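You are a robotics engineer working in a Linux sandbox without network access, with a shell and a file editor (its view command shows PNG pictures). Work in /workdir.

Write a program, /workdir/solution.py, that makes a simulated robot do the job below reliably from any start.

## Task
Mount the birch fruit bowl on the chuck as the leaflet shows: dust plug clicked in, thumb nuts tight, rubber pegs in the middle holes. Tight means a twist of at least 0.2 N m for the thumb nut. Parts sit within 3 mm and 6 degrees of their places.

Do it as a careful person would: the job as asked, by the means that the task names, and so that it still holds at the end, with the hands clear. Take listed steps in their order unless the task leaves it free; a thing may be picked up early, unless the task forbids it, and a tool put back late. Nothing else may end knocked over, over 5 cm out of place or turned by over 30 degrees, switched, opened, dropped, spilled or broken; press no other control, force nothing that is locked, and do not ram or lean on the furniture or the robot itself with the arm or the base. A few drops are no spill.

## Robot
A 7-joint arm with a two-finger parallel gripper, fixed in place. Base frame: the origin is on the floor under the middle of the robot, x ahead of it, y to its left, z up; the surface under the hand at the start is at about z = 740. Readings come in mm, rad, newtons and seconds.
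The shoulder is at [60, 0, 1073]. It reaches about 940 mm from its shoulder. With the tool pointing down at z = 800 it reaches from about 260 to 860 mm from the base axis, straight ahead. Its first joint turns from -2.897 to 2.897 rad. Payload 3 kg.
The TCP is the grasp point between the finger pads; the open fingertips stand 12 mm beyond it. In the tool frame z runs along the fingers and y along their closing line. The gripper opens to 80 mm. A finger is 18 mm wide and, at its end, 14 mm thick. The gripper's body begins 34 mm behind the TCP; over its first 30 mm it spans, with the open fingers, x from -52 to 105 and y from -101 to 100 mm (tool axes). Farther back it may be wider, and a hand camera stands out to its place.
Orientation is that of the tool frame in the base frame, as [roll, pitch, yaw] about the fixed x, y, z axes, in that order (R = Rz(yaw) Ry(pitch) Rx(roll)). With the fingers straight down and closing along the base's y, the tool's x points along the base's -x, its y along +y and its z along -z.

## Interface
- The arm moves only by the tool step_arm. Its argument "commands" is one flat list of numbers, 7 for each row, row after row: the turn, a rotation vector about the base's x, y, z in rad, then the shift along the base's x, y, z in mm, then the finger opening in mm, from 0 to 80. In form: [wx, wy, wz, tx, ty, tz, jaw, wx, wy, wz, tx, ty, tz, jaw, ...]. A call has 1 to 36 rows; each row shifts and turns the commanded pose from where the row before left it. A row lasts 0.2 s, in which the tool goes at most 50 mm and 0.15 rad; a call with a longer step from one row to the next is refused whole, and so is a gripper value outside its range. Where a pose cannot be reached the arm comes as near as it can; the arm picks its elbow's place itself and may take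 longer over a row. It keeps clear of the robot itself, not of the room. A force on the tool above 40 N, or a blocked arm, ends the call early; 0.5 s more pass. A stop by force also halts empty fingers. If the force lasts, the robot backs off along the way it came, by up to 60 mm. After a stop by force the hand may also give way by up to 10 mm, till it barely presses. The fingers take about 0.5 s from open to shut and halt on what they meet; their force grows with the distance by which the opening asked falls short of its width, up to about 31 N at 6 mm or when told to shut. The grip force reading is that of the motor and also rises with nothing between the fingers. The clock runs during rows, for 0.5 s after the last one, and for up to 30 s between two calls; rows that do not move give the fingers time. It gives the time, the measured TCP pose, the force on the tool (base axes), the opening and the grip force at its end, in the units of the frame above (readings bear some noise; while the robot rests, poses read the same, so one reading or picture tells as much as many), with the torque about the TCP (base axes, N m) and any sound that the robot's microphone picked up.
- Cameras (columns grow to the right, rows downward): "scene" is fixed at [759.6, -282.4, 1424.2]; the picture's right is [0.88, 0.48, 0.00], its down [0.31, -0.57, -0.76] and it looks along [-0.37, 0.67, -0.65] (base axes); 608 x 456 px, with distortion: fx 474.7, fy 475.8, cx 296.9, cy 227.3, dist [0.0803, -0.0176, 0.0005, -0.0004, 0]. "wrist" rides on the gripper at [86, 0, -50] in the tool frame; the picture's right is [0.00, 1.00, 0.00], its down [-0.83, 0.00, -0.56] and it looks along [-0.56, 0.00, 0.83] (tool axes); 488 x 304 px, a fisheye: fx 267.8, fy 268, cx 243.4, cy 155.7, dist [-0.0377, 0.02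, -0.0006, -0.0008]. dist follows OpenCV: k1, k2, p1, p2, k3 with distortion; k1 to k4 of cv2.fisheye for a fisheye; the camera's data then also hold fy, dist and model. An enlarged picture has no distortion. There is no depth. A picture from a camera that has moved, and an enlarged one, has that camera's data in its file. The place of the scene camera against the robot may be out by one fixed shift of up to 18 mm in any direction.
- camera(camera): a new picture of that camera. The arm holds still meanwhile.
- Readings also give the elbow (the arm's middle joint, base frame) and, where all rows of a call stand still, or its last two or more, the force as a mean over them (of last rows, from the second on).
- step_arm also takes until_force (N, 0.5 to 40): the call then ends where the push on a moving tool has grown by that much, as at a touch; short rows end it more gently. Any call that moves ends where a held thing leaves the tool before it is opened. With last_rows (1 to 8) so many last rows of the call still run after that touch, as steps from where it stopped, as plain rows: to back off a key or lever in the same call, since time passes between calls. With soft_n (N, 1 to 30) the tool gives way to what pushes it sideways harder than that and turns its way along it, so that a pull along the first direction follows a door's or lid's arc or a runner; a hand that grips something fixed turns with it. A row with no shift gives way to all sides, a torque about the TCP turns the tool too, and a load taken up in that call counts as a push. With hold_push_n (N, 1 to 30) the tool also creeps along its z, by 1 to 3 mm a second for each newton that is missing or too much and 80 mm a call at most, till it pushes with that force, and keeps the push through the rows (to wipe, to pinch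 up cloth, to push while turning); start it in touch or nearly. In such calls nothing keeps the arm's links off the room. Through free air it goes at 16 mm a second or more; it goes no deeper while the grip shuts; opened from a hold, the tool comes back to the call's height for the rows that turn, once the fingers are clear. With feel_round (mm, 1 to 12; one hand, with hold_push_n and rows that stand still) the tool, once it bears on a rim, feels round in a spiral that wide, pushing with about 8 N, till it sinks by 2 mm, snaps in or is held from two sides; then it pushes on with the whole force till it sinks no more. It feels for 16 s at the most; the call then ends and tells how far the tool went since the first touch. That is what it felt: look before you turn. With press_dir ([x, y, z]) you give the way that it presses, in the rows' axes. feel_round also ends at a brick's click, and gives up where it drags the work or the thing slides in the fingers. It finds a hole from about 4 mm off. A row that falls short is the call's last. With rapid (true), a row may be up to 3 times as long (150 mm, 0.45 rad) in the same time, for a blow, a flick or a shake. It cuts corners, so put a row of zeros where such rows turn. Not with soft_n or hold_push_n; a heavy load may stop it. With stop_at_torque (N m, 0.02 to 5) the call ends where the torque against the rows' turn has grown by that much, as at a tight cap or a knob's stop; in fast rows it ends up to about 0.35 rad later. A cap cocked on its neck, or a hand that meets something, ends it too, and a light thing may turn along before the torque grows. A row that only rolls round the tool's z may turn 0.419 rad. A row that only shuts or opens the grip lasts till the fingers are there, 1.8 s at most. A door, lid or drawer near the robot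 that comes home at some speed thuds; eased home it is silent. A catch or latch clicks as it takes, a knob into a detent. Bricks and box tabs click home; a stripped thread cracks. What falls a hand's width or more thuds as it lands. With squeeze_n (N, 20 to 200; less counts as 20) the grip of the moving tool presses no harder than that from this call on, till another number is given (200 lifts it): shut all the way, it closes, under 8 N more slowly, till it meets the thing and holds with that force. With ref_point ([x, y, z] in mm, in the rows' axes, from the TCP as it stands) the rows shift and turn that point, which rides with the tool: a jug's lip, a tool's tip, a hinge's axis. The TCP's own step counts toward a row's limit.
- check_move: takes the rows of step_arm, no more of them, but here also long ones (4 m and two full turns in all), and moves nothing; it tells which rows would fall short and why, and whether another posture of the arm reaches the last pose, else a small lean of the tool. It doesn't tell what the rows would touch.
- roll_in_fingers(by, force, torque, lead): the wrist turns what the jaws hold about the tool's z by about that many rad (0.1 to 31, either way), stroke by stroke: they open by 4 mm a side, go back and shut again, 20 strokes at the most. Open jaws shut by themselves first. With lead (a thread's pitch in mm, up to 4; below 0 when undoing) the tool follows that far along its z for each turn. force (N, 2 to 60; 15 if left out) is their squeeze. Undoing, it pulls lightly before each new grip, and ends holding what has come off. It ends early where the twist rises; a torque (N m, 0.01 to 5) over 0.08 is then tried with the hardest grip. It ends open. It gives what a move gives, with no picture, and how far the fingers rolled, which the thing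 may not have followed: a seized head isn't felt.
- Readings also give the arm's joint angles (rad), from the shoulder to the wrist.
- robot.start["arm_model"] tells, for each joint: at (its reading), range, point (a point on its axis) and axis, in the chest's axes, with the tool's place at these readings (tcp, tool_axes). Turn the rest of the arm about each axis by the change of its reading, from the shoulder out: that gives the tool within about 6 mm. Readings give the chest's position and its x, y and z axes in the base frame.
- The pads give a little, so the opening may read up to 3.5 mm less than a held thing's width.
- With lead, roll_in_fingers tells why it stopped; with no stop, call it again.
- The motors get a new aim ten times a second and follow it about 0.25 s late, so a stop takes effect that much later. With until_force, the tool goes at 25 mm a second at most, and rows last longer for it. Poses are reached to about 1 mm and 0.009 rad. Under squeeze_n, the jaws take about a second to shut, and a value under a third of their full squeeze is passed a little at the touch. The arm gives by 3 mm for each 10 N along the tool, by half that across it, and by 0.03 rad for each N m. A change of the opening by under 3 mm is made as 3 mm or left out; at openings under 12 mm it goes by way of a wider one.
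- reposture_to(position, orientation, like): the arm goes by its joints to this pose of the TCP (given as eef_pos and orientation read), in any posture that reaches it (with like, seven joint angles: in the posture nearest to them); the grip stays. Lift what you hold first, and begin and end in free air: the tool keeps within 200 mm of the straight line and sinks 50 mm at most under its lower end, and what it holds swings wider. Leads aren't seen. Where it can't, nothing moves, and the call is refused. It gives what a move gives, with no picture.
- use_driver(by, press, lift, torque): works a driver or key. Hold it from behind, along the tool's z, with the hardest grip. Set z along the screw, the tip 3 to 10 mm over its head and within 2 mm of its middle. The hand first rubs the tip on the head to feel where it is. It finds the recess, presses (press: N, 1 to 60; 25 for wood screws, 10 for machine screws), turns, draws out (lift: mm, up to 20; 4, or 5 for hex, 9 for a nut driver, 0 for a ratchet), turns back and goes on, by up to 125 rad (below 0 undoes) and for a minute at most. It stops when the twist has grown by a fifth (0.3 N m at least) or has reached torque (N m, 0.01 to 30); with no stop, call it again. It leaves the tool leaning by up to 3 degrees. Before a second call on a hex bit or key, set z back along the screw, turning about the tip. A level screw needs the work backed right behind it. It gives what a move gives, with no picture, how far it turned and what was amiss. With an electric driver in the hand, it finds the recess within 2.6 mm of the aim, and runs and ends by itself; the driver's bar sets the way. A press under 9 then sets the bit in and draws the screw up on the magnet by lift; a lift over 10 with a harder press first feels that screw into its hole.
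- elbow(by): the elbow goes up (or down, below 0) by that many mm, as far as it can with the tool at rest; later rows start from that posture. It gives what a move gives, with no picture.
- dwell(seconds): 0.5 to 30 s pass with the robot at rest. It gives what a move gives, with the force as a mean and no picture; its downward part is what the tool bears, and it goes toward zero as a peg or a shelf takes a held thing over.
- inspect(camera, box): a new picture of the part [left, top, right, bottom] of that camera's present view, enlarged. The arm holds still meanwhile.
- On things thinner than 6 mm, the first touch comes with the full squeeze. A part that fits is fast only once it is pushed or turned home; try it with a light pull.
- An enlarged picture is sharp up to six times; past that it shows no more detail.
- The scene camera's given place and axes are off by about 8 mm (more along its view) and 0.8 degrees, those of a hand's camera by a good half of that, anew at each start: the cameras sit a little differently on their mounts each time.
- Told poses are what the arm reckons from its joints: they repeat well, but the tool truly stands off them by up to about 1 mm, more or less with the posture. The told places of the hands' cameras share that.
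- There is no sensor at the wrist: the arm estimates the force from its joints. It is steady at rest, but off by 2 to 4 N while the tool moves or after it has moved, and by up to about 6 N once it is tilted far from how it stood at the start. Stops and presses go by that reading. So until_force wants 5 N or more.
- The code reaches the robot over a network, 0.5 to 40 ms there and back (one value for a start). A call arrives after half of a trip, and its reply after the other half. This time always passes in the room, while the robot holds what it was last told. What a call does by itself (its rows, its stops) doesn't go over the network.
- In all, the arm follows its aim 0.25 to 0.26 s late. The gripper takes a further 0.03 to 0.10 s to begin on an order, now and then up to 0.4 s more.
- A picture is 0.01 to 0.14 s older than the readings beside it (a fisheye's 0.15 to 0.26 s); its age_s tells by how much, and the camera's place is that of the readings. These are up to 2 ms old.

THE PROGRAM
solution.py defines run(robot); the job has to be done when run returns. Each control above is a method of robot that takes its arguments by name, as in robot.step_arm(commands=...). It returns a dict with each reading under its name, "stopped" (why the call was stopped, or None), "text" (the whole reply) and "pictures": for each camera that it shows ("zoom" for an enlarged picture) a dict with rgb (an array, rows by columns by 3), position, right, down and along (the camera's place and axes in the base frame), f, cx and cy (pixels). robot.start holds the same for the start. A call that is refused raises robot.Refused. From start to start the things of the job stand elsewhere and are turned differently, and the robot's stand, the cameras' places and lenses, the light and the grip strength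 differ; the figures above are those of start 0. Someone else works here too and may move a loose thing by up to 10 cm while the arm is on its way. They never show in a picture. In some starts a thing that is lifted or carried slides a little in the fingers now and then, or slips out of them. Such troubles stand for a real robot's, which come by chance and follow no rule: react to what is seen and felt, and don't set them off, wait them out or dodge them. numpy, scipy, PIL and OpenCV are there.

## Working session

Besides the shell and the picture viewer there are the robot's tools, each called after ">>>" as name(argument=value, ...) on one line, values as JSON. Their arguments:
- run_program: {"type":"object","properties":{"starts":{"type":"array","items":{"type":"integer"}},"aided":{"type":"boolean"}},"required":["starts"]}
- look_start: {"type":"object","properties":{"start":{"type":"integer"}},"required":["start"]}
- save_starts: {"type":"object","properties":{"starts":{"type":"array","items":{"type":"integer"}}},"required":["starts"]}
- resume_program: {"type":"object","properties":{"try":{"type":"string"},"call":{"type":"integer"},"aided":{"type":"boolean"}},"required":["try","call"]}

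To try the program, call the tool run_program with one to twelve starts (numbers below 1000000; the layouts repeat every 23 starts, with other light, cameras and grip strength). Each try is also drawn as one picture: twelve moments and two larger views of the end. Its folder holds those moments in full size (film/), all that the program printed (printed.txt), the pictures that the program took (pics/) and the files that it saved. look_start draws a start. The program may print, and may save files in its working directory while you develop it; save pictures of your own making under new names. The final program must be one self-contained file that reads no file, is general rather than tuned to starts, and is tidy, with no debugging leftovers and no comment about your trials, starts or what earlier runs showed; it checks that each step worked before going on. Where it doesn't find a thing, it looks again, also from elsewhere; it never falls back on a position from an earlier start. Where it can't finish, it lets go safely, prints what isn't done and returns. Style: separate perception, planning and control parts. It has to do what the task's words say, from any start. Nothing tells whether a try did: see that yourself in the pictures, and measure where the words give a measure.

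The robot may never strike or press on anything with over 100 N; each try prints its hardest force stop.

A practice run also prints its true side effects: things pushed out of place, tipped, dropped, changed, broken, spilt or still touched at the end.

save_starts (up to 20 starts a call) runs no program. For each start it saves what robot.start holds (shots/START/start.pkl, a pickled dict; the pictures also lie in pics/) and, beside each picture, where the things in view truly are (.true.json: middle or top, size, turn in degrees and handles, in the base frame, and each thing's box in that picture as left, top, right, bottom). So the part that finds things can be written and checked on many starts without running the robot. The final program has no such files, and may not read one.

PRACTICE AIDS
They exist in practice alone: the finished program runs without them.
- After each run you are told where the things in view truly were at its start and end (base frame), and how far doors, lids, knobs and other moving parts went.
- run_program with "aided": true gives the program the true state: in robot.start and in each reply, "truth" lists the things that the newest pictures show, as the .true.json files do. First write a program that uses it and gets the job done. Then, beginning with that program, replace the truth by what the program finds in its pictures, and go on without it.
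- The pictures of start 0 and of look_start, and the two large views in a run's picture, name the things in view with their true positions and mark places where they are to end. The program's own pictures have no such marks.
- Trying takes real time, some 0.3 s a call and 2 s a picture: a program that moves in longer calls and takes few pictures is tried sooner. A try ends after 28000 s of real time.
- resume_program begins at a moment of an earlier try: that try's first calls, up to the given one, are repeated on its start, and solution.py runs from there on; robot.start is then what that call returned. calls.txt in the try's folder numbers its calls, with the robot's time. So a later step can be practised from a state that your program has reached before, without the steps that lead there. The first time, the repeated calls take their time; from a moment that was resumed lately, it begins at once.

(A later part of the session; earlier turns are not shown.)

```bash
cd /workdir && cat src/30_view.py src/45_find.py
```

```text
# ============================================================================
# Perception: pictures and outline fitting
# ============================================================================

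FAINTEST_EDGE = 2.5


class View:
    """A picture, the place and lens of its camera, and the solids known to stand in its way."""

    def __init__(self, picture, blockers=()):
        self.blockers = list(blockers)
        self.rgb = np.asarray(picture["rgb"], np.float32)
        axes = np.column_stack([picture["right"], picture["down"], picture["along"]])
        self.camera = Pose(picture["position"], Rotation.from_matrix(axes).as_matrix())
        self.focal = np.array([picture["f"], picture.get("fy", picture["f"])], float)
        self.centre = np.array([picture["cx"], picture["cy"]], float)
        self.model = picture.get("model")
        self.dist = np.array(picture.get("dist", ()), float)
        self.signals = {}

    def placed(self, camera):
        """The same picture, taken to be from this camera pose."""
        view = copy.copy(self)
        view.camera = camera
        return view

    def _fisheye_gain(self, angle):
        return np.polyval([*self.dist[::-1], 1.0], angle ** 2)

    def project(self, points):
        local = (np.asarray(points, float) - self.camera.p) @ self.camera.R
        if self.model == "fisheye":
            angle = np.arctan2(np.linalg.norm(local[..., :2], axis=-1, keepdims=True), local[..., 2:])
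            angle = np.minimum(angle, 1.6)
            flat = unit(local[..., :2]) * angle * self._fisheye_gain(angle)
        else:
            flat = local[..., :2] / np.maximum(local[..., 2:], 1e-3)
            if self.model is not None:
                k1, k2, p1, p2, k3 = self.dist
                x, y = flat[..., 0], flat[..., 1]
                r2 = np.minimum(x * x + y * y, 1.2)
                gain = 1 + r2 * (k1 + r2 * (k2 + r2 * k3))
                flat = np.stack([x * gain + 2 * p1 * x * y + p2 * (r2 + 2 * x * x),
                                 y * gain + 2 * p2 * x * y + p1 * (r2 + 2 * y * y)], axis=-1)
        return np.clip(flat * self.focal + self.centre, -1e5, 1e5)

    def hulls(self, solids):
        """The outlines in the picture of convex solids, as far as they lie in front of the camera."""
        outlines = []
        for solid in solids:
            depth = ((solid - self.camera.p) @ self.camera.R[:, 2] - 25.0)[:, None]
            front = depth[:, 0] > 0
            share = (depth[front] / (depth[front] - depth[~front].T))[..., None]
            cuts = solid[front, None] * (1 - share) + solid[~front] * share
            if front.any():
                outlines.append(cv2.convexHull(np.float32(self.project(np.vstack([solid[front], *cuts])))))
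        return outlines

    def unblocked(self, blockers=()):
        """An image that is 1 where no known solid stands in the way."""
        free = np.ones(self.rgb.shape[:2], np.float32)
        for hull in self.hulls([*self.blockers, *blockers]):
            cv2.fillConvexPoly(free, hull.astype(np.int32), 0.0)
        return free

    def sees(self, pixels, margin=2.0):
        size = np.array(self.rgb.shape[1::-1])
        return np.all((pixels >= margin) & (pixels <= size - 1 - margin), axis=-1)

    def mm_per_pixel(self, points):
        offset = np.asarray(points, float) - self.camera.p
        if self.model == "fisheye":
            return np.linalg.norm(offset, axis=-1) / self.focal[0]
        return np.maximum(offset @ self.camera.R[:, 2], 1.0) / self.focal[0]

    def signal(self, weights):
        """A slightly smoothed mix of the colour channels."""
        if weights not in self.signals:
            self.signals[weights] = cv2.GaussianBlur(self.rgb @ np.float32(weights), (0, 0), 0.8)
        return self.signals[weights]

    def sample(self, image, pixels):
        pixels = np.asarray(pixels, np.float32)
        grid = pixels if pixels.ndim == 3 else pixels[None]
        values = cv2.remap(image, grid[..., 0], grid[..., 1], cv2.INTER_LINEAR,
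                           borderMode=cv2.BORDER_REPLICATE)
        return values if pixels.ndim == 3 else values[0]


class Shape:
    """What a part looks like: a union of convex solids, and level rims.

    The part stands out from its surroundings in the colour mix `signal`. Of
    the solids' outline only the stretch between the heights `span` is used.
    Each rim is a closed loop of points, anticlockwise from the side on which
    it shows, with a sign: +1 if the signal is higher inside it, -1 if it is
    lower. An edge of the opposite sign, as shiny metal can show, counts with
    the weight `shine`.
    """

    def __init__(self, signal, solids=(), rims=(), span=(-np.inf, np.inf), spacing=1.0, shine=0.0):
        self.signal, self.solids, self.rims = signal, solids, rims
        self.span, self.spacing, self.shine = span, spacing, shine

    def outline(self, view, pose):
        """Points of the part's visible edges, and the picture direction in which the signal falls."""
        points, normals = [np.zeros((0, 3))], [np.zeros((0, 2))]
        hulls, eye = view.hulls(map(pose, self.solids)), pose.inverse()(view.camera.p)
        for index, solid in enumerate(self.solids):
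            order = cv2.convexHull(view.project(pose(solid)).astype(np.float32), returnPoints=False)
            loop, normal = self._along(view, pose, solid[order.ravel()])
            keep = (loop[:, 2] >= self.span[0]) & (loop[:, 2] <= self.span[1])
            keep &= ~covered(view.project(pose(loop)) + normal, hulls[:index] + hulls[index + 1:])
            points.append(loop[keep])
            normals.append(normal[keep])
        for rim, sign in self.rims:
            if unit(np.cross(rim, np.roll(rim, -1, axis=0)).sum(axis=0)) @ unit(eye - rim[0]) > 0.2:
                loop, normal = self._along(view, pose, rim)
                points.append(loop)
                normals.append(sign * normal)
        return np.concatenate(points), np.concatenate(normals)

    def _along(self, view, pose, corners):
        """Evenly spaced points of a closed loop, with outward normals in the picture."""
        ring = np.vstack([corners, corners[:1]])
        length = np.r_[0.0, np.cumsum(np.linalg.norm(np.diff(ring, axis=0), axis=1))]
        marks = np.arange(self.spacing / 2, length[-1], self.spacing)

        def at(distance):
            return np.column_stack([np.interp(distance % length[-1], length, axis) for axis in ring.T])

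        tangent = unit(view.project(pose(at(marks + 0.3))) - view.project(pose(at(marks - 0.3))))
        area = cv2.contourArea(view.project(pose(corners)).astype(np.float32), True)
        return at(marks), np.sign(area) * np.column_stack([tangent[:, 1], -tangent[:, 0]])


def covered(pixels, hulls):
    """Which pixels lie inside any of the convex polygons."""
    hidden = np.zeros(len(pixels), bool)
    for hull in hulls:
        corners = hull.reshape(-1, 2)
        sides = np.roll(corners, -1, axis=0) - corners
        offset = pixels[:, None] - corners
        cross = sides[:, 0] * offset[..., 1] - sides[:, 1] * offset[..., 0]
        hidden |= np.all(cross >= 0, axis=1) | np.all(cross <= 0, axis=1)
    return hidden


class Edges:
    """Where the edges of a shape are found in one view, searched for `reach` mm about a pose."""

    def __init__(self, view, shape, pose, reach, blockers=()):
        points, normals = shape.outline(view, pose)
        pixels = view.project(pose(points))
        usable = view.sees(pixels, 4.0) & ~covered(pixels, view.hulls([*view.blockers, *blockers]))
        self.view, self.shown = view, float(usable.sum()) / max(len(usable), 1)
        self.expected = int(usable.sum())
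        points, normals, pixels = points[usable], normals[usable], pixels[usable]
        scale = view.mm_per_pixel(pose(points))
        found, offset = np.zeros(len(points), bool), np.zeros(len(points))
        if len(points):
            found, offset = self._steepest(shape, pixels, normals, max(reach / np.median(scale), 2.0))
        self.points, self.normals, self.scale = points[found], normals[found], scale[found]
        self.pixels = (pixels + offset[:, None] * normals)[found]

    def _steepest(self, shape, pixels, normals, reach):
        image = self.view.signal(shape.signal)
        steps = np.arange(-np.ceil(reach) - 1.5, np.ceil(reach) + 1.6, 0.5)
        along = np.column_stack([-normals[:, 1], normals[:, 0]])
        line = pixels[:, None] + steps[None, :, None] * normals[:, None]
        profile = np.mean([self.view.sample(image, line + side * along[:, None]) for side in (-1, 0, 1)], axis=0)
        fall = profile[:, :-2] - profile[:, 2:]
        fall = np.maximum(fall, -shape.shine * fall)
        peak = (fall[:, 1:-1] >= fall[:, :-2]) & (fall[:, 1:-1] > fall[:, 2:])
        merit = np.where(peak, fall[:, 1:-1], 0.0) * (1 - 0.4 * (steps[2:-2] / steps[-1]) ** 2)
        best, rows = merit.argmax(axis=1), np.arange(len(pixels))
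        left, top, right = (fall[rows, best + k] for k in range(3))
        nudge = 0.25 * (left - right) / np.minimum(left - 2 * top + right, -1e-6)
        return merit[rows, best] > FAINTEST_EDGE, steps[best + 2] + np.clip(nudge, -0.25, 0.25)

    def misfit(self, pose, view=None):
        """Distance in mm between each edge found and the shape's edge at this pose."""
        pixels = (view or self.view).project(pose(self.points))
        return np.sum((pixels - self.pixels) * self.normals, axis=1) * self.scale

    def support(self, pose):
        """The share of the edges in view that lie where this pose has them."""
        close = np.abs(self.misfit(pose)) < np.maximum(0.35, 0.9 * self.scale)
        return float(close.sum()) / max(self.expected, 12)


def robust_solve(misfit, spread, tolerance, start=None):
    """Gauss-Newton that discounts outliers; `spread` is each parameter's likely size."""
    spread = np.asarray(spread, float)
    x = np.zeros(len(spread)) if start is None else np.array(start, float)
    for _ in range(6):
        residual = misfit(x)
        slopes = np.column_stack([(misfit(x + 1e-3 * step) - residual) * 1e3 for step in np.diag(spread)])
        weight = 1 / (tolerance ** 2 + residual ** 2) * tolerance ** 2 / (tolerance ** 2 + residual ** 2) / 4
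        normal = slopes.T @ (slopes * weight[:, None]) + np.eye(len(x))
        change = -np.linalg.solve(normal, slopes.T @ (weight * residual) + x / spread)
        x += change * spread
        if np.abs(slopes @ change).max(initial=0.0) < 0.01:
            break
    return x


Fit = collections.namedtuple("Fit", "pose support shown")


def fit_shape(view, shape, guess, spread, reach, blockers=(), pivot=None):
    """Refines a pose. `spread` gives the likely shift along and turn about the x, y and z of `pivot`, or of the guess."""
    spread, pivot = np.asarray(spread, float), pivot or guess
    free = np.flatnonzero(spread)

    def placed(x):
        change = np.zeros(6)
        change[free] = x
        return pivot @ Pose(change[:3], turn(change[3:])) @ pivot.inverse() @ guess

    x = np.zeros(len(free))
    for width in [*np.geomspace(max(reach, 0.8), 0.8, 2 + int(reach > 1.5) + int(reach > 4) * 2), 0.6]:
        edges = Edges(view, shape, placed(x), width, blockers)
        if len(edges.points) < 8:
            return Fit(guess, 0.0, edges.shown)
        tolerance = max(0.4 * width, 0.5 * np.median(edges.scale))
        x = robust_solve(lambda x: edges.misfit(placed(x)), spread[free], tolerance, x)
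    return Fit(placed(x), edges.support(placed(x)), edges.shown)

# ============================================================================
# Perception: finding things
# ============================================================================

WORK_RADIUS = 1000.0        # about the shoulder
BENCH_RADIUS = 620.0        # about the chuck


class PlanView:
    """A picture redrawn as if seen from straight above, true for things at one height."""

    def __init__(self, view, height, scale, blockers=(), about=SHOULDER, radius=WORK_RADIUS):
        def shows(points):
            steep = unit(view.camera.p - points)[..., 2] > 0.4
            return view.sees(view.project(points)) & steep & (apart(points, about) < radius)

        coarse = lattice(np.arange(-radius, radius, 20.0)) + [about[0], about[1], height]
        shown = coarse[shows(coarse)] if shows(coarse).any() else coarse[0, :1]
        self.origin, self.scale = shown.min(axis=0) - [20.0, 20.0, 0.0], scale
        points = self.origin + lattice(*(np.arange(0.0, span + 40.0, scale) for span in np.ptp(shown, axis=0)[:2]))
        pixels = view.project(points)
        self.valid = shows(points) & (view.sample(view.unblocked(blockers), pixels) > 0.99)
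        self.rgb = view.sample(view.rgb, pixels)

    def tint(self, hues, least_saturation):
        """Where the colour is warm; a hue of 0 is red and of 1 yellow."""
        red, green, blue = np.moveaxis(self.rgb, -1, 0)
        hue = (green - blue) / np.maximum(red - blue, 1.0)
        return 1.0 * ((red - blue > least_saturation * red + 5) & (hue > hues[0]) & (hue < hues[1]))

    def black(self):
        shade = self.shade()
        return (shade < np.nan_to_num(self.mean_over(shade, np.ones((41, 41)))) - 0.45) * (1 - self.tint((-1, 2), 0.4))

    def shade(self):
        return np.log(self.rgb.mean(axis=-1) + 12)

    def mean_over(self, image, stencil):
        """The image's mean under the stencil, wherever at least a third of that is in view; else NaN."""
        stencil = np.float32(stencil) / stencil.sum()
        total, share = (cv2.filter2D(np.float32(layer), -1, stencil, borderType=cv2.BORDER_CONSTANT)
                        for layer in (image * self.valid, self.valid))
        return np.where(share > 0.33, total / np.maximum(share, 0.33), np.nan)

    def contrast(self, image, inside, outside):
        return np.nan_to_num(self.mean_over(image, inside) - self.mean_over(image, outside))

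    def stencil_points(self, radius):
        count = np.ceil(radius / self.scale)
        return lattice(np.arange(-count, count + 1) * self.scale)

    def peaks(self, scores, least, spacing, count):
        """The highest peaks in a stack of score maps, each as (place, index of its map)."""
        best, which = np.max(scores, axis=0), np.argmax(scores, axis=0)
        found = []
        while len(found) < count and best.max() > least:
            row, column = np.unravel_index(best.argmax(), best.shape)
            found.append((self.origin + [column * self.scale, row * self.scale, 0.0], which[row, column]))
            cv2.circle(best, (int(column), int(row)), int(spacing / self.scale), 0.0, -1)
        return found


def find_chuck(view, height, **region):
    """Fits of the chuck at the places that show a dark cross of its size, the best first."""
    plan = PlanView(view, height, 3.0, **region)
    grid, shade = plan.stencil_points(100.0), plan.shade()
    yaws, scores = np.radians(np.arange(0, 90, 5)), []
    for yaw in yaws:
        arms = []
        for angle in QUARTERS:
            along, across, _ = np.moveaxis(grid @ turn(UP * (yaw + angle)), -1, 0)
            span = (along > 28) & (along < 86)
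            arms.append(plan.contrast(shade, span & (abs(abs(across) - 20) < 7), span & (abs(across) < 11)))
        scores.append(np.clip(arms, -0.3, 0.6).mean(axis=0) + np.clip(np.min(arms, axis=0), -0.3, 0.3))
    fits = [fit_shape(view, CHUCK, Pose.level(place, yaws[index]), [8, 8, 8, 0, 0, 0.1], 6.0)
            for place, index in plan.peaks(scores, 0.15, 40.0, 5)]
    return sorted((fit for fit in fits if fit.shown > 0.6), key=lambda fit: -fit.support)


def calibrate(views, chuck):
    """The hand camera's error of mounting and the chuck's pose that best explain views from several sides."""
    edges = []
    for view in views:
        for fit in find_chuck(view, chuck.p[2], about=chuck.p, radius=150.0)[:1]:
            guess = Pose.level(fit.pose.p, chuck.yaw + wrap(fit.pose.yaw - chuck.yaw, np.pi / 2))
            fit = fit_shape(view, CHUCK, guess, [5, 5, 5, 0.015, 0.015, 0.02], 2.0)
            if fit.support > 0.6:
                edges.append(Edges(view, CHUCK, fit.pose, 0.8))
    if len(edges) < 5:
        return None

    def unpack(x):
        return Pose(x[:3], turn(x[3:6])), chuck.moved(x[6:9], UP * x[9])

    def misfit(x):
        mount, pose = unpack(x)
        return np.concatenate([found.misfit(pose, found.view.placed(found.view.camera @ mount)) for found in edges])

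    x = None
    for tolerance in (15.0, 3.0, 0.8):
        x = robust_solve(misfit, [5, 5, 5, 0.015, 0.015, 0.015, 20, 20, 20, 0.1], tolerance, x)
    return unpack(x) if np.median(np.abs(misfit(x))) < 0.8 else None


def plate_guesses(view, kind, height, blockers, **region):
    """Poses at which the picture shows a light sector of a plate's size."""
    plan = PlanView(view, height + kind.waist, 3.0, blockers, **region)
    grid, shade = plan.stencil_points(108.0), plan.shade()
    yaws, scores = np.radians(np.arange(0, 360, 10)), []
    for yaw in yaws:
        x, y, _ = np.moveaxis(grid @ turn(UP * yaw) + LUG, -1, 0)
        depths = np.array([(x - y) / np.sqrt(2) - 1, (x + y) / np.sqrt(2) - 1, PLATE_RADIUS - np.hypot(x, y)])
        sides = []
        for side in range(3):
            beside = (np.delete(depths, side, axis=0).min(axis=0) > 8) & (np.hypot(x, y) > 25)
            sides.append(plan.contrast(shade, beside & (abs(depths[side] - 7) < 5), beside & (abs(depths[side] + 7) < 5)))
        scores.append(np.tanh(np.array(sides) / 0.3).mean(axis=0))
    return [Pose.level(place, yaws[index]) @ Pose(-kind.middle)
            for place, index in plan.peaks(scores, 0.25, 40.0, 6)]


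def round_guesses(view, kind, height, blockers, **region):
    """Poses at which the picture shows a patch of the kind's colour and size."""
    plan = PlanView(view, height + kind.waist, max(1.5, kind.radius / 25), blockers, **region)
    distance = np.linalg.norm(plan.stencil_points(1.8 * kind.radius), axis=-1) / kind.radius
    score = plan.contrast(kind.colour(plan), distance < 0.9, (distance > 1.2) & (distance < 1.8))
    return [Pose(place - UP * kind.waist) for place, _ in plan.peaks([score], 0.35, 2 * kind.radius, len(kind.seats) + 4)]


def triangulate(first, second):
    """The points in space of the features that two undistorted pictures share."""
    sift, rays, descriptors = cv2.SIFT_create(), [], []
    for view in (first, second):
        grey = np.uint8(view.rgb.mean(axis=-1))
        keys, described = sift.detectAndCompute(grey, np.uint8(view.unblocked()))
        if len(keys) < 2:
            return np.zeros((0, 3))
        flat = (np.array([key.pt for key in keys]) - view.centre) / view.focal
        rays.append(unit(np.column_stack([flat, np.ones(len(flat))])) @ view.camera.R.T)
        descriptors.append(described)
    points = []
    for best, rival in cv2.BFMatcher().knnMatch(*descriptors, k=2):
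        lines = np.column_stack([rays[0][best.queryIdx], -rays[1][best.trainIdx]])
        baseline = second.camera.p - first.camera.p
        depths = np.linalg.lstsq(lines, baseline, rcond=None)[0]
        if best.distance < 0.85 * rival.distance and np.linalg.norm(lines @ depths - baseline) < 4.0:
            points.append(first.camera.p + depths[0] * lines[:, 0])
    return np.reshape(points, (-1, 3))


def find_leaflet(views, table):
    """The corners of the printed board that leans behind the chuck, or None."""
    points = np.vstack([triangulate(*pair) for pair in itertools.combinations(views, 2)])
    points = points[(points[:, 2] > table + 15) & (apart(points, SHOULDER) < 1300)]
    if len(points) < 20:
        return None
    trios = points[np.random.default_rng(0).integers(len(points), size=(600, 3))]
    normals = unit(np.cross(trios[:, 1] - trios[:, 0], trios[:, 2] - trios[:, 0]))
    on_plane = np.abs(np.einsum("tk,tpk->tp", normals, points - trios[:, :1])) < 4.0
    on_plane[(np.abs(normals[:, 2]) > 0.85) | (np.linalg.norm(normals, axis=1) < 0.5)] = False
    points = points[on_plane[on_plane.sum(axis=1).argmax()]]
    if len(points) < 20:
        return None
    middle = points.mean(axis=0)
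    normal = np.linalg.svd(points - middle, full_matrices=False)[2][2]
    across = unit(np.cross(UP, normal))
    slope = np.cross(normal, across)
    sides = np.percentile((points - middle) @ across, [1, 99]) + [-LEAFLET_BORDER, LEAFLET_BORDER]
    foot = (table - middle[2]) / slope[2]
    return middle + box(sides, (foot, foot + LEAFLET_HEIGHT), (0.0,))[:, :2] @ [across, slope]
```

```bash
cd /workdir && cat devrun.py dev.py snap.py tr.sh sm.sh pics.py stub.py build.sh; ls runs | tail -20
```

```text
"""dev wrapper: runs prog with tracing"""
import sys; sys.path.insert(0,'/workdir')
from dev import *
import prog, traceback, time, os
def run(robot,inject=None):
    s=Spy(robot); state={}
    def wrapf(owner,name,show):
        f=getattr(owner,name)
        def g(*a,**k):
            fits.clear() if name in ('sight','sight_held') else 0
            r=f(*a,**k)
            try: show(r,*a,**k)
            except Exception as e: s.note('show failed',name,repr(e))
            return r
        setattr(owner,name,g)
    def rv(p): return (Rotation.from_matrix(p.R).as_rotvec()*1000).round()
    fits=[]
    def keep(what,view,kind,guess,res,**k):
        if s.log: s.log[-1].setdefault('fits',[]).append(dict(what=what,kind=KINDS.index(kind) if kind else None,guess=guess,res=res,camera=view.camera,**k))
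    wrapf(prog,'fit_shape',lambda r,*a,**k: fits.append(r))
    def sup(F): f=max(F,key=lambda f:f.support); return f'{f.support:.2f}/{f.shown:.2f}x{len(F)}'
    snaps=[]
    def snap(b,t):
        enc=lambda L:[(KINDS.index(p.kind),p.pose,p.rested) for p in L]
        snaps.append(dict(n=s.n,chuck=b.chuck,fixtures=list(b.fixtures),footprints=list(b.footprints),loose=enc(b.loose),mounted=enc(b.mounted),tool=t,mount=state['arm'].mount,told_lens=state['arm'].told_lens))
        pickle.dump(snaps,open('snaps.pkl','wb'))
    def m(b,arm):
        state.update(b=b,arm=arm); s.note('MAP mount',arm.mount.p,rv(arm.mount),'chuck',b.chuck.p,round(b.chuck.yaw,4),'missing',[b.missing(k) for k in KINDS],'fixtures',len(b.fixtures))
        s.extra=dict(mount=(arm.mount.p,arm.mount.R),chuck=(b.chuck.p,b.chuck.yaw),lens=arm.told_lens.p); snap(b,arm.pose)
    wrapf(prog,'map_bench',m)
    def nx(r,b,k,t):
        s.note('NEXT',*([r[0].kind.name,r[0].spot.round(),round(r[0].pose.lean,2)] if r[0] else ['NONE']),'aside' if r[1] is prog.table_landings else ''); snap(b,t)
    wrapf(prog,'plan_next',nx)
    wrapf(Job,'line_up',lambda r,j,p,g: s.note(f'PLAN c{r.cost:.0f} pitch {np.pi-r.hand.lean:.2f} w {wrist_angle(r.hand):.1f} -> {np.pi-r.landing.lean:.2f} w {wrist_angle(r.landing):.1f} lean {(r.landing@r.held).lean:.2f} out {apart(r.way_out[1].p,r.hand.p):.0f} to',r.landing.p.round()))
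    wrapf(Bench,'sight',lambda r,b,v,p,least: (s.note('SIGHT',p.kind.name,r,p.spot,round(p.pose.lean,2),sup(fits)),keep('sight',v,p.kind,p.pose,max(fits,key=lambda f:f.support).pose,ok=r,least=least)))
    def sh(r,v,p,t):
        keep('held',v,p.kind,p.pose,r)
        s.note('HELD',p.kind.name,sup(fits),*( [t.R.T@(r(p.kind.pinch)-p.spot),(t.R.T@p.pose.turn_to(r)*1000).round()] if r else ['NONE']))
    wrapf(prog,'sight_held',sh)
    wrapf(Bench,'sight_seat',lambda r,b,v,p,bl: s.note('CHUCK',sup(fits[-1:]),r(p.spot)-p.spot,round(r.yaw*1000)))
    wrapf(Bench,'sight_placed',lambda r,b,v,p: (keep('placed',v,p.kind,p.pose,r),s.note('PLACED',p.kind.name,sup(fits[-3:]),*([r(p.kind.body).mean(0)-p.pose(p.kind.body).mean(0),'lean',round(r.lean*1000),'top',round(float(apart(r(UP*19),p.pose.p)),2)] if r else ['NONE']))))
    wrapf(Job,'lower',lambda r,*a,**k: s.note('LOWER short',round(r,1)))
    wrapf(Job,'insert',lambda r,j,*a,**k: s.note('INSERT',j.load.kind.name,'short',round(r,1)))
    def pr(*a): s.note('PRINT',*a); print(f"[{s.n}]",*a)
    prog.print=pr
    if inject: inject(prog,s)
    try:
        prog.run(s)
        if s.truth:
            s.camera(camera='scene')
            for t in s.truth: s.note('TRUTH',t['name'],t['centre'],t.get('tilt'))
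    except Exception: s.note(traceback.format_exc()); raise
    finally: s.save()
import sys, pickle, numpy as np
sys.path.insert(0,'/workdir')
from prog import *
np.set_printoptions(suppress=True,linewidth=200,precision=2)
STD=('t','eef_pos','orientation','contact_force','wrist_torque','width','grip_force','joint angles','stopped','text','truth','pictures','elbow','chest position','chest axes','arm_model',"joints allow a turn about the tool's z of")
class Spy:
    def __init__(s,robot,verbose=True):
        s.r=robot; s.start=robot.start; s.Refused=robot.Refused; s.log=[]; s.tag=''; s.extra=None; s.last=robot.start; s.n=0; s.f=open('trace.txt','w'); s.truth=robot.start.get('truth')
    def __getattr__(s,name):
        def call(**k):
            r=getattr(s.r,name)(**k); s.n+=1
            if 'truth' in r: s.truth=r['truth']
            if 'eef_pos' in r:
                s.last=r
                o={a:b for a,b in k.items() if a!='commands'}
                if 'commands' in k:
                    c=np.reshape(k['commands'],(-1,7)); o=f"{len(c)}r d={c[:,3:6].sum(0).round(1).tolist()} j={c[-1,6]:.0f} {o or ''}"
                ex=[l for l in r['text'].split('\n') if l.split(':')[0] not in STD]
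                print(s.n,name,o,'-> t',r['t'],r['eef_pos'],r['orientation'],'F',r['contact_force'],'T',r['wrist_torque'],'w',r['width'],r['grip_force'],'q7',r['joint angles'][6],ex or '',file=s.f,flush=True)
            else: print(s.n,name,k if name!='check_move' else r['text'],file=s.f,flush=True)
            for n,p in r.get('pictures',{}).items():
                s.log.append(dict(n=s.n,extra=s.extra,tag=s.tag,pic=p,cam=k.get('camera'),st={a:s.last[a] for a in STD[:8]},truth=r.get('truth')))
            return r
        return call
    def note(s,*a): print('#',*a,file=s.f,flush=True)
    def save(s): pickle.dump(s.log,open('log.pkl','wb'))
def cal0():
    p,R,cp,cy=pickle.load(open('/workdir/tmp/cal0.pkl','rb')); return Pose(p,R),Pose.level(cp,cy)
def cube(c,h): return np.array(c,float)+np.array(list(itertools.product((-h,h),repeat=3)))
def side(v,c,xr,zr,res,grid=5):
    c=np.array(c,float); d=unit((c-v.camera.p)*[1,1,0]); e=np.cross(d,UP)
    X,Z=np.meshgrid(np.arange(xr[0],xr[1],res),np.arange(zr[1],zr[0],-res))
    im=v.sample(v.rgb,v.project(c+X[...,None]*e+Z[...,None]*UP))[...,::-1].astype(np.uint8).copy()
    for x in np.arange(np.ceil(xr[0]/grid)*grid,xr[1],grid):
        for z in np.arange(np.ceil(zr[0]/grid)*grid,zr[1],grid): cv2.circle(im,(int(round((x-xr[0])/res)),int(round((zr[1]-z)/res))),1 if x and z else 2,(0,255,0),-1)
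    return im
def bgr(l): return np.ascontiguousarray((l['pic']['rgb'] if isinstance(l,dict) else l.rgb)[...,::-1]).astype(np.uint8)
sys.path.insert(0,'/workdir/tmp')
from mont import mont

def tool_of(l):
    st=l['st']; return Pose(st['eef_pos'],Rotation.from_euler('xyz',st['orientation']).as_matrix())
LENS=np.array([86.2,0,-50.45])
def view_of(l,mount=Pose(),lens=None):
    """lens: told_lens.p for the TCP-based position (None: the told position)"""
    if l['cam']=='scene': return View(l['pic'])
    T=tool_of(l); v=View(l['pic'],[T(grown(s,1.2)) for s in fingers(l['st']['width'])])
    return v.placed((v.camera if lens is None else Pose(T(lens),v.camera.R))@mount)
def draw(v,shape,pose,im=None,col=(0,255,0),k=1):
    im=bgr(v).copy() if im is None else im
    p,n=shape.outline(v,pose)
    for q in v.project(pose(p)): cv2.circle(im,(int(round(q[0]*k)),int(round(q[1]*k))),0 if k<2 else 1,col,-1)
    return im
from pics import *
def snaps(r): return pickle.load(open(sorted(glob.glob(f'runs/*{r}*'))[-1]+'/snaps.pkl','rb'))
def bench_at(S,n):
    s=[x for x in S if x['n']<=n][-1]; b=Bench(s['chuck'],None); b.fixtures,b.fixed_skin=[],np.zeros((0,3))
    for c in s['fixtures']: b.add_fixture(c)
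    b.footprints=s['footprints']; dec=lambda L:[Part(KINDS[k],p,r) for k,p,r in L]
    b.loose,b.mounted=dec(s['loose']),dec(s['mounted']); return b,s
#!/bin/bash
# usage: tr.sh run [from [to]] ; compact trace (N=1: notes only)
R=$(ls -d runs/*$1* | tail -1)
awk -v a=${2:-0} -v b=${3:-99999} '/^[0-9]/{n=$1} n>=a&&n<=b' $R/trace.txt | grep -v ' inspect \| camera ' | { if [ -n "$N" ]; then awk '/^[0-9]/{n=$1} /^#/{print n,$0}'; else cat; fi; } | sed -E -e 's/step_arm //; s/the force on the tool changed by as much as was asked[^"]*/FORCE/; s/, /,/g; s/ q7 [-0-9.]*//; s/ T \[[^]]*\]//; s/\[.mean force: [^]]*\].\]//; s/ +/ /g; s/(\] )\[[-0-9.,]*\] F/\1F/' | cut -c1-${W:-200}
#!/bin/bash
# summary of runs: sm.sh 032
for R in runs/*$1*; do python3 - $R <<'P'
import sys,re
T=open(sys.argv[1]+'/trace.txt').read().split('\n'); o=[]
def col(tag,f): return [f(l) for l in T if l.startswith('# '+tag)]
ins={}
for l in T:
    if l.startswith('# LOWER'): low=float(l.split()[-1])
    if l.startswith('# INSERT'): k=l.split()[3]; ins.setdefault(k,[]).append(f"{low:.0f}>{float(l.split()[-1]):.0f}" if low>1.5 else '.')
held=[float(re.search(r'(\d\.\d\d)/',l)[1]) for l in T if l.startswith('# HELD')]
slid=[l[7:].replace('  ',' ') for l in T if l.startswith('# HELD') and ('NONE' in l or max(abs(float(x)) for x in re.search(r'\[(.*?)\]',l)[1].split())>2)]
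fs=[float(re.search(r'(\d\.\d\d)/',l)[1]) for l in T if l.startswith('# SIGHT') and 'False' in l]
ts=[float(re.search(r'(\d\.\d\d)/',l)[1]) for l in T if l.startswith('# SIGHT') and 'True' in l]
print(sys.argv[1][-3:],col('MAP',lambda l:l.split('missing')[1].replace(', ','')[:9]),'aside',sum(l.endswith('aside') for l in T),'false',len(fs),max(fs,default=0),'true',min(ts,default=0),'held',min(held,default=0),' '.join(k+':'+' '.join(v).replace('. ','.') for k,v in ins.items()),*slid,*[l for l in T if l.startswith('# TRUTH') and not l.endswith(' 0') and 'leaflet' not in l])
P
done
"""usage: pics.py run n1 n2 ... ; montage of logged pictures with fits"""
from dev import *
import glob
def logs(r): return pickle.load(open(sorted(glob.glob(f'runs/*{r}*'))[-1]+'/log.pkl','rb'))
def show(l,fits=True):
    im=bgr(l).copy()
    for f in l.get('fits',[]) if fits else []:
        v=view_of(l,f['mount']) if 'mount' in f else view_of(l).placed(f['camera']); sh=KINDS[f['kind']].shape
        draw(v,sh,f['guess'],im,(255,0,0))
        if f['res'] is not None: draw(v,sh,f['res'],im,(0,255,0))
    cv2.putText(im,str(l['n']),(3,15),0,0.55,(0,0,255),2); return im
if __name__=='__main__':
    ims=[]; import os
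    for a in sys.argv[1:]:
        if 'start' in a: L={l['n']:l for l in logs(a)}
        else: ims.append(show(L[min(L,key=lambda n:abs(n-int(a)-0.1))]))
    mont(ims,'tmp/m.png',int(os.environ.get('C',3)),float(os.environ.get('S',1)))
import sys; sys.path.insert(0,"/workdir")
from devrun import run
#!/bin/bash
cd /workdir; first=1; : > prog.py
for f in src/*.py; do [ $first = 1 ] || echo >> prog.py; first=0; cat $f >> prog.py; done
python3 - <<'P'
s=open('/workdir/prog.py').read().rstrip()+'\n'; open('/workdir/prog.py','w').write(s)
P
python3 -c "import prog"
024_start56
024_start57
025_start56
026_start56
027_start56
028_start50
029_start56
030_start56
031_start69
031_start79
032_start70
032_start71
032_start72
032_start73
032_start74
032_start75
032_start76
032_start77
032_start78
032_start80
```

```bash
cd /workdir && N=1 W=150 ./tr.sh 032_start72 85 330; cat runs/032_start72/printed.txt | head
```

```text
 # SIGHT jaw plate False [806.29 -45.6 755.05] 0.0 0.09/1.00x14
 # SIGHT jaw plate False [764.29 200.4 755.05] 0.0 0.23/0.95x14
 # SIGHT jaw plate False [590.29 173.4 755.05] 0.0 0.16/0.77x14
 # SIGHT jaw plate False [521.69 361.8 845.05] 0.0 0.08/1.00x14
 # SIGHT jaw plate False [425.69 364.8 845.05] 0.0 0.12/0.76x14
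 # SIGHT jaw plate False [524.69 490.8 845.05] 0.0 0.05/1.00x14
 # SIGHT jaw plate False [461.69 436.8 845.05] 0.0 0.11/0.99x14
 # SIGHT jaw plate False [488.69 340.8 845.05] 0.0 0.08/1.00x14
 # SIGHT jaw plate False [506.69 430.8 845.05] 0.0 0.09/0.98x14
94 # SIGHT jaw plate True [352.86 665.66 754.14] 0.0 0.75/1.00x14
94 # MAP mount [ -5.54 -5.72 -13.06] [-1. -2. -8.] chuck [424.29 452.4 821.05] 0.005 missing [0,0,0,0,0] fixtures 15
94 # NEXT dust plug [340. 258. 759.] 0.0 
97 # SIGHT dust plug True [340.89 259.31 759.53] 0.0 1.00/1.00x1
97 # PLAN c1 pitch 0.00 w 0.0 -> 0.00 w -0.1 lean 0.00 out 0 to [424. 452. 839.]
102 # HELD dust plug 0.94/0.55x2 [ 0.06 0.19 -0.17] [-0. -1. -0.]
102 # CHUCK 0.97/0.58x1 [-0.32 -0.2 0.21] 1
105 # LOWER short 0.5
105 # INSERT dust plug short 0.5
107 # CHUCK 1.00/0.67x1 [-0.1 -0.04 0.1 ] 1
107 # PLACED dust plug 0.86/1.00x3 [0.23 0.26 0.43] lean 13 top 0.4
114 # CHUCK 1.00/0.75x1 [-0.12 -0.09 0.13] 1
114 # PLACED dust plug 0.86/1.00x3 [ 0.43 0.93 -1.08] lean 27 top 1.15
114 # NEXT thumb nut [400. 318. 759.] 0.0 aside
116 # SIGHT thumb nut True [400.26 318.83 759.57] 0.0 1.00/1.00x1
116 # PLAN c20 pitch 0.30 w 0.6 -> 0.30 w 0.7 lean 0.00 out 0 to [434. 191. 765.]
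121 # PRINT Trouble: a thumb nut slipped out of the fingers.
122 # SIGHT thumb nut True [394.18 366.34 743.93] 3.14 0.93/1.00x15
122 # NEXT thumb nut [397. 250. 759.] 0.0 aside
125 # SIGHT thumb nut True [397.05 250.89 759.4 ] 0.0 0.96/1.00x1
125 # PLAN c0 pitch 0.00 w 0.1 -> 0.00 w 0.3 lean 0.00 out 0 to [404. 192. 766.]
132 # LOWER short 3.1
134 # SIGHT thumb nut True [404.57 192.25 759.6 ] 0.0 0.98/1.00x1
134 # NEXT jaw plate [293. 402. 754.] 0.0 
138 # SIGHT jaw plate True [293.74 401.42 755.58] 0.0 0.68/0.99x14
138 # PLAN c17 pitch 0.30 w -0.3 -> 0.30 w 2.3 lean 0.00 out 0 to [491. 453. 845.]
143 # HELD jaw plate 0.69/0.88x47 [0.24 0.04 1.19] [ 0. -54. 1.]
143 # CHUCK 0.00/0.00x1 [0. 0. 0.] 0
146 # LOWER short 8.9
147 # INSERT jaw plate short 0.6
149 # CHUCK 0.99/0.56x1 [-0.4 -0.03 -0.16] 1
149 # PLACED jaw plate 0.85/0.98x3 [-0.14 -0.34 0.31] lean 5 top 0.29
149 # NEXT jaw plate [353. 666. 754.] 0.0 
151 # SIGHT jaw plate True [354.58 665.38 755.13] 0.0 0.69/0.99x14
151 # PLAN c3 pitch 0.00 w 2.8 -> 0.00 w 0.6 lean 0.00 out 0 to [424. 517. 843.]
156 # HELD jaw plate 0.65/0.64x47 [-0.03 0.29 -0.36] [ 2. -10. -4.]
156 # CHUCK 0.79/0.61x1 [ 0.17 -0.36 0.71] 3
159 # LOWER short 0.3
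159 # INSERT jaw plate short 0.3
161 # CHUCK 0.84/0.29x1 [ 0.39 -0.2 0.75] 1
161 # PLACED jaw plate 0.72/0.94x3 [-0.06 -0.69 0.01] lean 3 top 0.8
161 # NEXT jaw plate [489. 453. 837.] 0.0 aside
163 # SIGHT jaw plate True [488.77 452.55 837.19] 0.0 0.65/0.96x14
163 # PLAN c2 pitch 0.00 w -0.8 -> 0.00 w -0.0 lean 0.00 out 0 to [314. 672. 761.]
170 # LOWER short 6.1
172 # SIGHT jaw plate True [314.27 672.09 755.57] 0.0 0.66/0.99x14
172 # NEXT jaw plate [314. 672. 756.] 0.0 
174 # SIGHT jaw plate True [314.24 672.19 755.83] 0.0 0.66/0.98x14
174 # PLAN c2 pitch 0.00 w -0.0 -> 0.00 w -0.8 lean 0.00 out 0 to [489. 453. 843.]
179 # HELD jaw plate 0.68/0.66x47 [-0.09 0.04 1.67] [ 2. 65. -3.]
179 # CHUCK 0.74/0.57x1 [-0.73 -1.36 0.53] -7
182 # LOWER short 7.1
183 # INSERT jaw plate short -1.0
185 # CHUCK 0.70/0.26x1 [-0.42 -0.85 0.59] -4
185 # PLACED jaw plate 0.70/0.98x3 [-0.21 1.05 -1.27] lean 6 top 0.89
185 # NEXT jaw plate [490. 453. 838.] 0.0 aside
187 # SIGHT jaw plate True [488.78 452.55 836.39] 0.0 0.64/0.98x14
187 # PLAN c2 pitch 0.00 w -0.8 -> 0.00 w -0.0 lean 0.00 out 0 to [314. 672. 761.]
194 # LOWER short 3.0
196 # SIGHT jaw plate True [314.59 672.76 755.47] 0.0 0.66/0.98x14
196 # NEXT jaw plate [315. 673. 755.] 0.0 
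198 # SIGHT jaw plate True [314.83 672.85 755.63] 0.0 0.66/0.99x14
198 # PLAN c2 pitch 0.00 w -0.0 -> 0.00 w -0.8 lean 0.00 out 0 to [489. 453. 843.]
203 # HELD jaw plate 0.68/0.64x47 [-0.18 -0.09 -0.28] [ 4. -3. -4.]
203 # CHUCK 0.75/0.57x1 [-0.91 -1.09 1.11] -6
206 # LOWER short 7.7
207 # INSERT jaw plate short -0.3
209 # CHUCK 0.78/0.28x1 [-0.25 -0.77 0.78] -4
209 # PLACED jaw plate 0.73/0.98x3 [-0.88 0.56 -0.1 ] lean 5 top 1.53
209 # NEXT jaw plate [490. 453. 837.] 0.0 aside
211 # SIGHT jaw plate True [488.59 452.17 837.3 ] 0.0 0.65/0.97x14
211 # PLAN c2 pitch 0.00 w -0.8 -> 0.00 w -0.0 lean 0.00 out 0 to [314. 672. 761.]
218 # LOWER short 7.5
220 # SIGHT jaw plate True [313.61 671.41 755.31] 0.0 0.66/0.99x14
220 # NEXT jaw plate [314. 671. 755.] 0.0 
222 # SIGHT jaw plate True [313.85 671.4 755.4 ] 0.0 0.66/0.99x14
222 # PLAN c1 pitch 0.00 w -0.0 -> 0.00 w -0.8 lean 0.00 out 0 to [489. 453. 843.]
227 # HELD jaw plate 0.67/0.64x47 [-0.1 0.07 -0.26] [-2. -2. -1.]
227 # CHUCK 0.75/0.59x1 [-0.92 -1.23 0.56] -6
230 # LOWER short 0.2
230 # INSERT jaw plate short 0.2
232 # CHUCK 0.74/0.29x1 [-0.3 -1.15 0.56] -4
232 # PLACED jaw plate 0.65/0.93x3 [-0.08 0.53 0.06] lean 4 top 0.38
232 # NEXT jaw plate [489. 453. 837.] 0.0 aside
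234 # SIGHT jaw plate True [488.78 451.78 837.51] 0.0 0.65/0.97x14
234 # PLAN c2 pitch 0.00 w -0.8 -> 0.00 w -0.0 lean 0.00 out 0 to [314. 672. 761.]
241 # LOWER short 3.5
243 # SIGHT jaw plate True [313.49 673.04 755.63] 0.0 0.66/0.98x14
243 # NEXT jaw plate [313. 673. 756.] 0.0 
245 # SIGHT jaw plate True [313.43 673.11 755.77] 0.0 0.66/0.99x14
245 # PLAN c1 pitch 0.00 w -0.0 -> 0.00 w -0.8 lean 0.00 out 0 to [489. 453. 843.]
250 # HELD jaw plate 0.65/0.63x47 [-0.11 0.1 0.12] [-0. -7. -3.]
250 # CHUCK 0.75/0.58x1 [-0.97 -0.95 0.74] -7
253 # LOWER short 7.4
254 # INSERT jaw plate short -0.4
256 # CHUCK 0.77/0.32x1 [-0.32 -1.26 0.31] -3
256 # PLACED jaw plate 0.65/0.97x3 [-0.69 0.57 -0.59] lean 5 top 0.89
256 # NEXT jaw plate [490. 453. 837.] 0.0 aside
258 # SIGHT jaw plate True [488.97 452.09 837.41] 0.0 0.64/0.98x14
258 # PLAN c2 pitch 0.00 w -0.8 -> 0.00 w -0.0 lean 0.00 out 0 to [314. 672. 761.]
265 # LOWER short 3.4
267 # SIGHT jaw plate True [314.92 672.36 755.21] 0.0 0.67/0.98x14
267 # NEXT jaw plate [315. 672. 755.] 0.0 
269 # SIGHT jaw plate True [314.92 672.35 755.21] 0.0 0.67/0.99x14
269 # PLAN c2 pitch 0.00 w -0.0 -> 0.00 w -0.8 lean 0.00 out 0 to [489. 453. 843.]
274 # HELD jaw plate 0.69/0.66x47 [-0.57 -0.08 0.99] [ 3. 61. -2.]
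274 # CHUCK 0.74/0.58x1 [-0.66 -1.5 0.56] -6
277 # LOWER short 8.7
278 # INSERT jaw plate short 0.6
280 # CHUCK 0.73/0.26x1 [-0.27 -0.97 0.69] -5
280 # PLACED jaw plate 0.71/0.97x3 [0.04 0.6 0.51] lean 4 top 0.75
280 # NEXT jaw plate [489. 453. 836.] 0.0 aside
282 # SIGHT jaw plate True [489.15 452.14 837.37] 0.0 0.65/0.97x14
282 # PLAN c2 pitch 0.00 w -0.8 -> 0.00 w -0.0 lean 0.00 out 0 to [314. 672. 761.]
289 # LOWER short 3.3
291 # SIGHT jaw plate True [314.74 671.83 754.56] 0.01 0.68/0.99x14
291 # NEXT jaw plate [315. 672. 755.] 0.01 
293 # SIGHT jaw plate True [314.47 671.86 755.37] 0.0 0.66/0.99x14
293 # PLAN c2 pitch 0.00 w -0.0 -> 0.00 w -0.8 lean 0.00 out 0 to [489. 453. 843.]
298 # HELD jaw plate 0.66/0.64x47 [-0.02 -0.03 -0.27] [ 1. 4. -2.]
298 # CHUCK 0.73/0.56x1 [-0.62 -1.22 0.6 ] -6
301 # LOWER short 8.0
302 # INSERT jaw plate short 0.0
304 # CHUCK 0.77/0.28x1 [-0.34 -1.06 0.53] -4
304 # PLACED jaw plate 0.71/0.97x3 [-0.37 0.5 -0.08] lean 4 top 1.12
304 # NEXT jaw plate [490. 453. 837.] 0.0 aside
306 # SIGHT jaw plate True [488.8 452.4 837.47] 0.0 0.65/0.97x14
306 # PLAN c2 pitch 0.00 w -0.8 -> 0.00 w -0.0 lean 0.00 out 0 to [314. 672. 761.]
313 # LOWER short 2.8
315 # SIGHT jaw plate True [313.35 672.51 754.9 ] 0.01 0.66/0.99x14
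315 # NEXT jaw plate [313. 673. 755.] 0.01 
317 # SIGHT jaw plate True [313.27 672.57 755.5 ] 0.0 0.66/0.99x14
317 # PLAN c2 pitch 0.00 w -0.0 -> 0.00 w -0.8 lean 0.00 out 0 to [489. 453. 843.]
322 # HELD jaw plate 0.67/0.63x47 [-0.13 -0.04 -0.13] [ 0. -2. 1.]
322 # CHUCK 0.75/0.59x1 [-1.08 -1.43 0.48] -7
325 # LOWER short 7.7
326 # INSERT jaw plate short -0.3
328 # CHUCK 0.76/0.29x1 [-0.42 -1.05 0.42] -3
328 # PLACED jaw plate 0.70/0.97x3 [-0.55 0.61 -0.39] lean 4 top 1.06
328 # NEXT jaw plate [490. 453. 837.] 0.0 aside
[121] Trouble: a thumb nut slipped out of the fingers.
[394] Trouble: a jaw plate slipped out of the fingers.
[1002] Trouble: a jaw plate slipped out of the fingers.
[1131] Stopped: too many tries have failed. Not done: jaw plate, thumb nut, rubber peg, fruit bowl.
```

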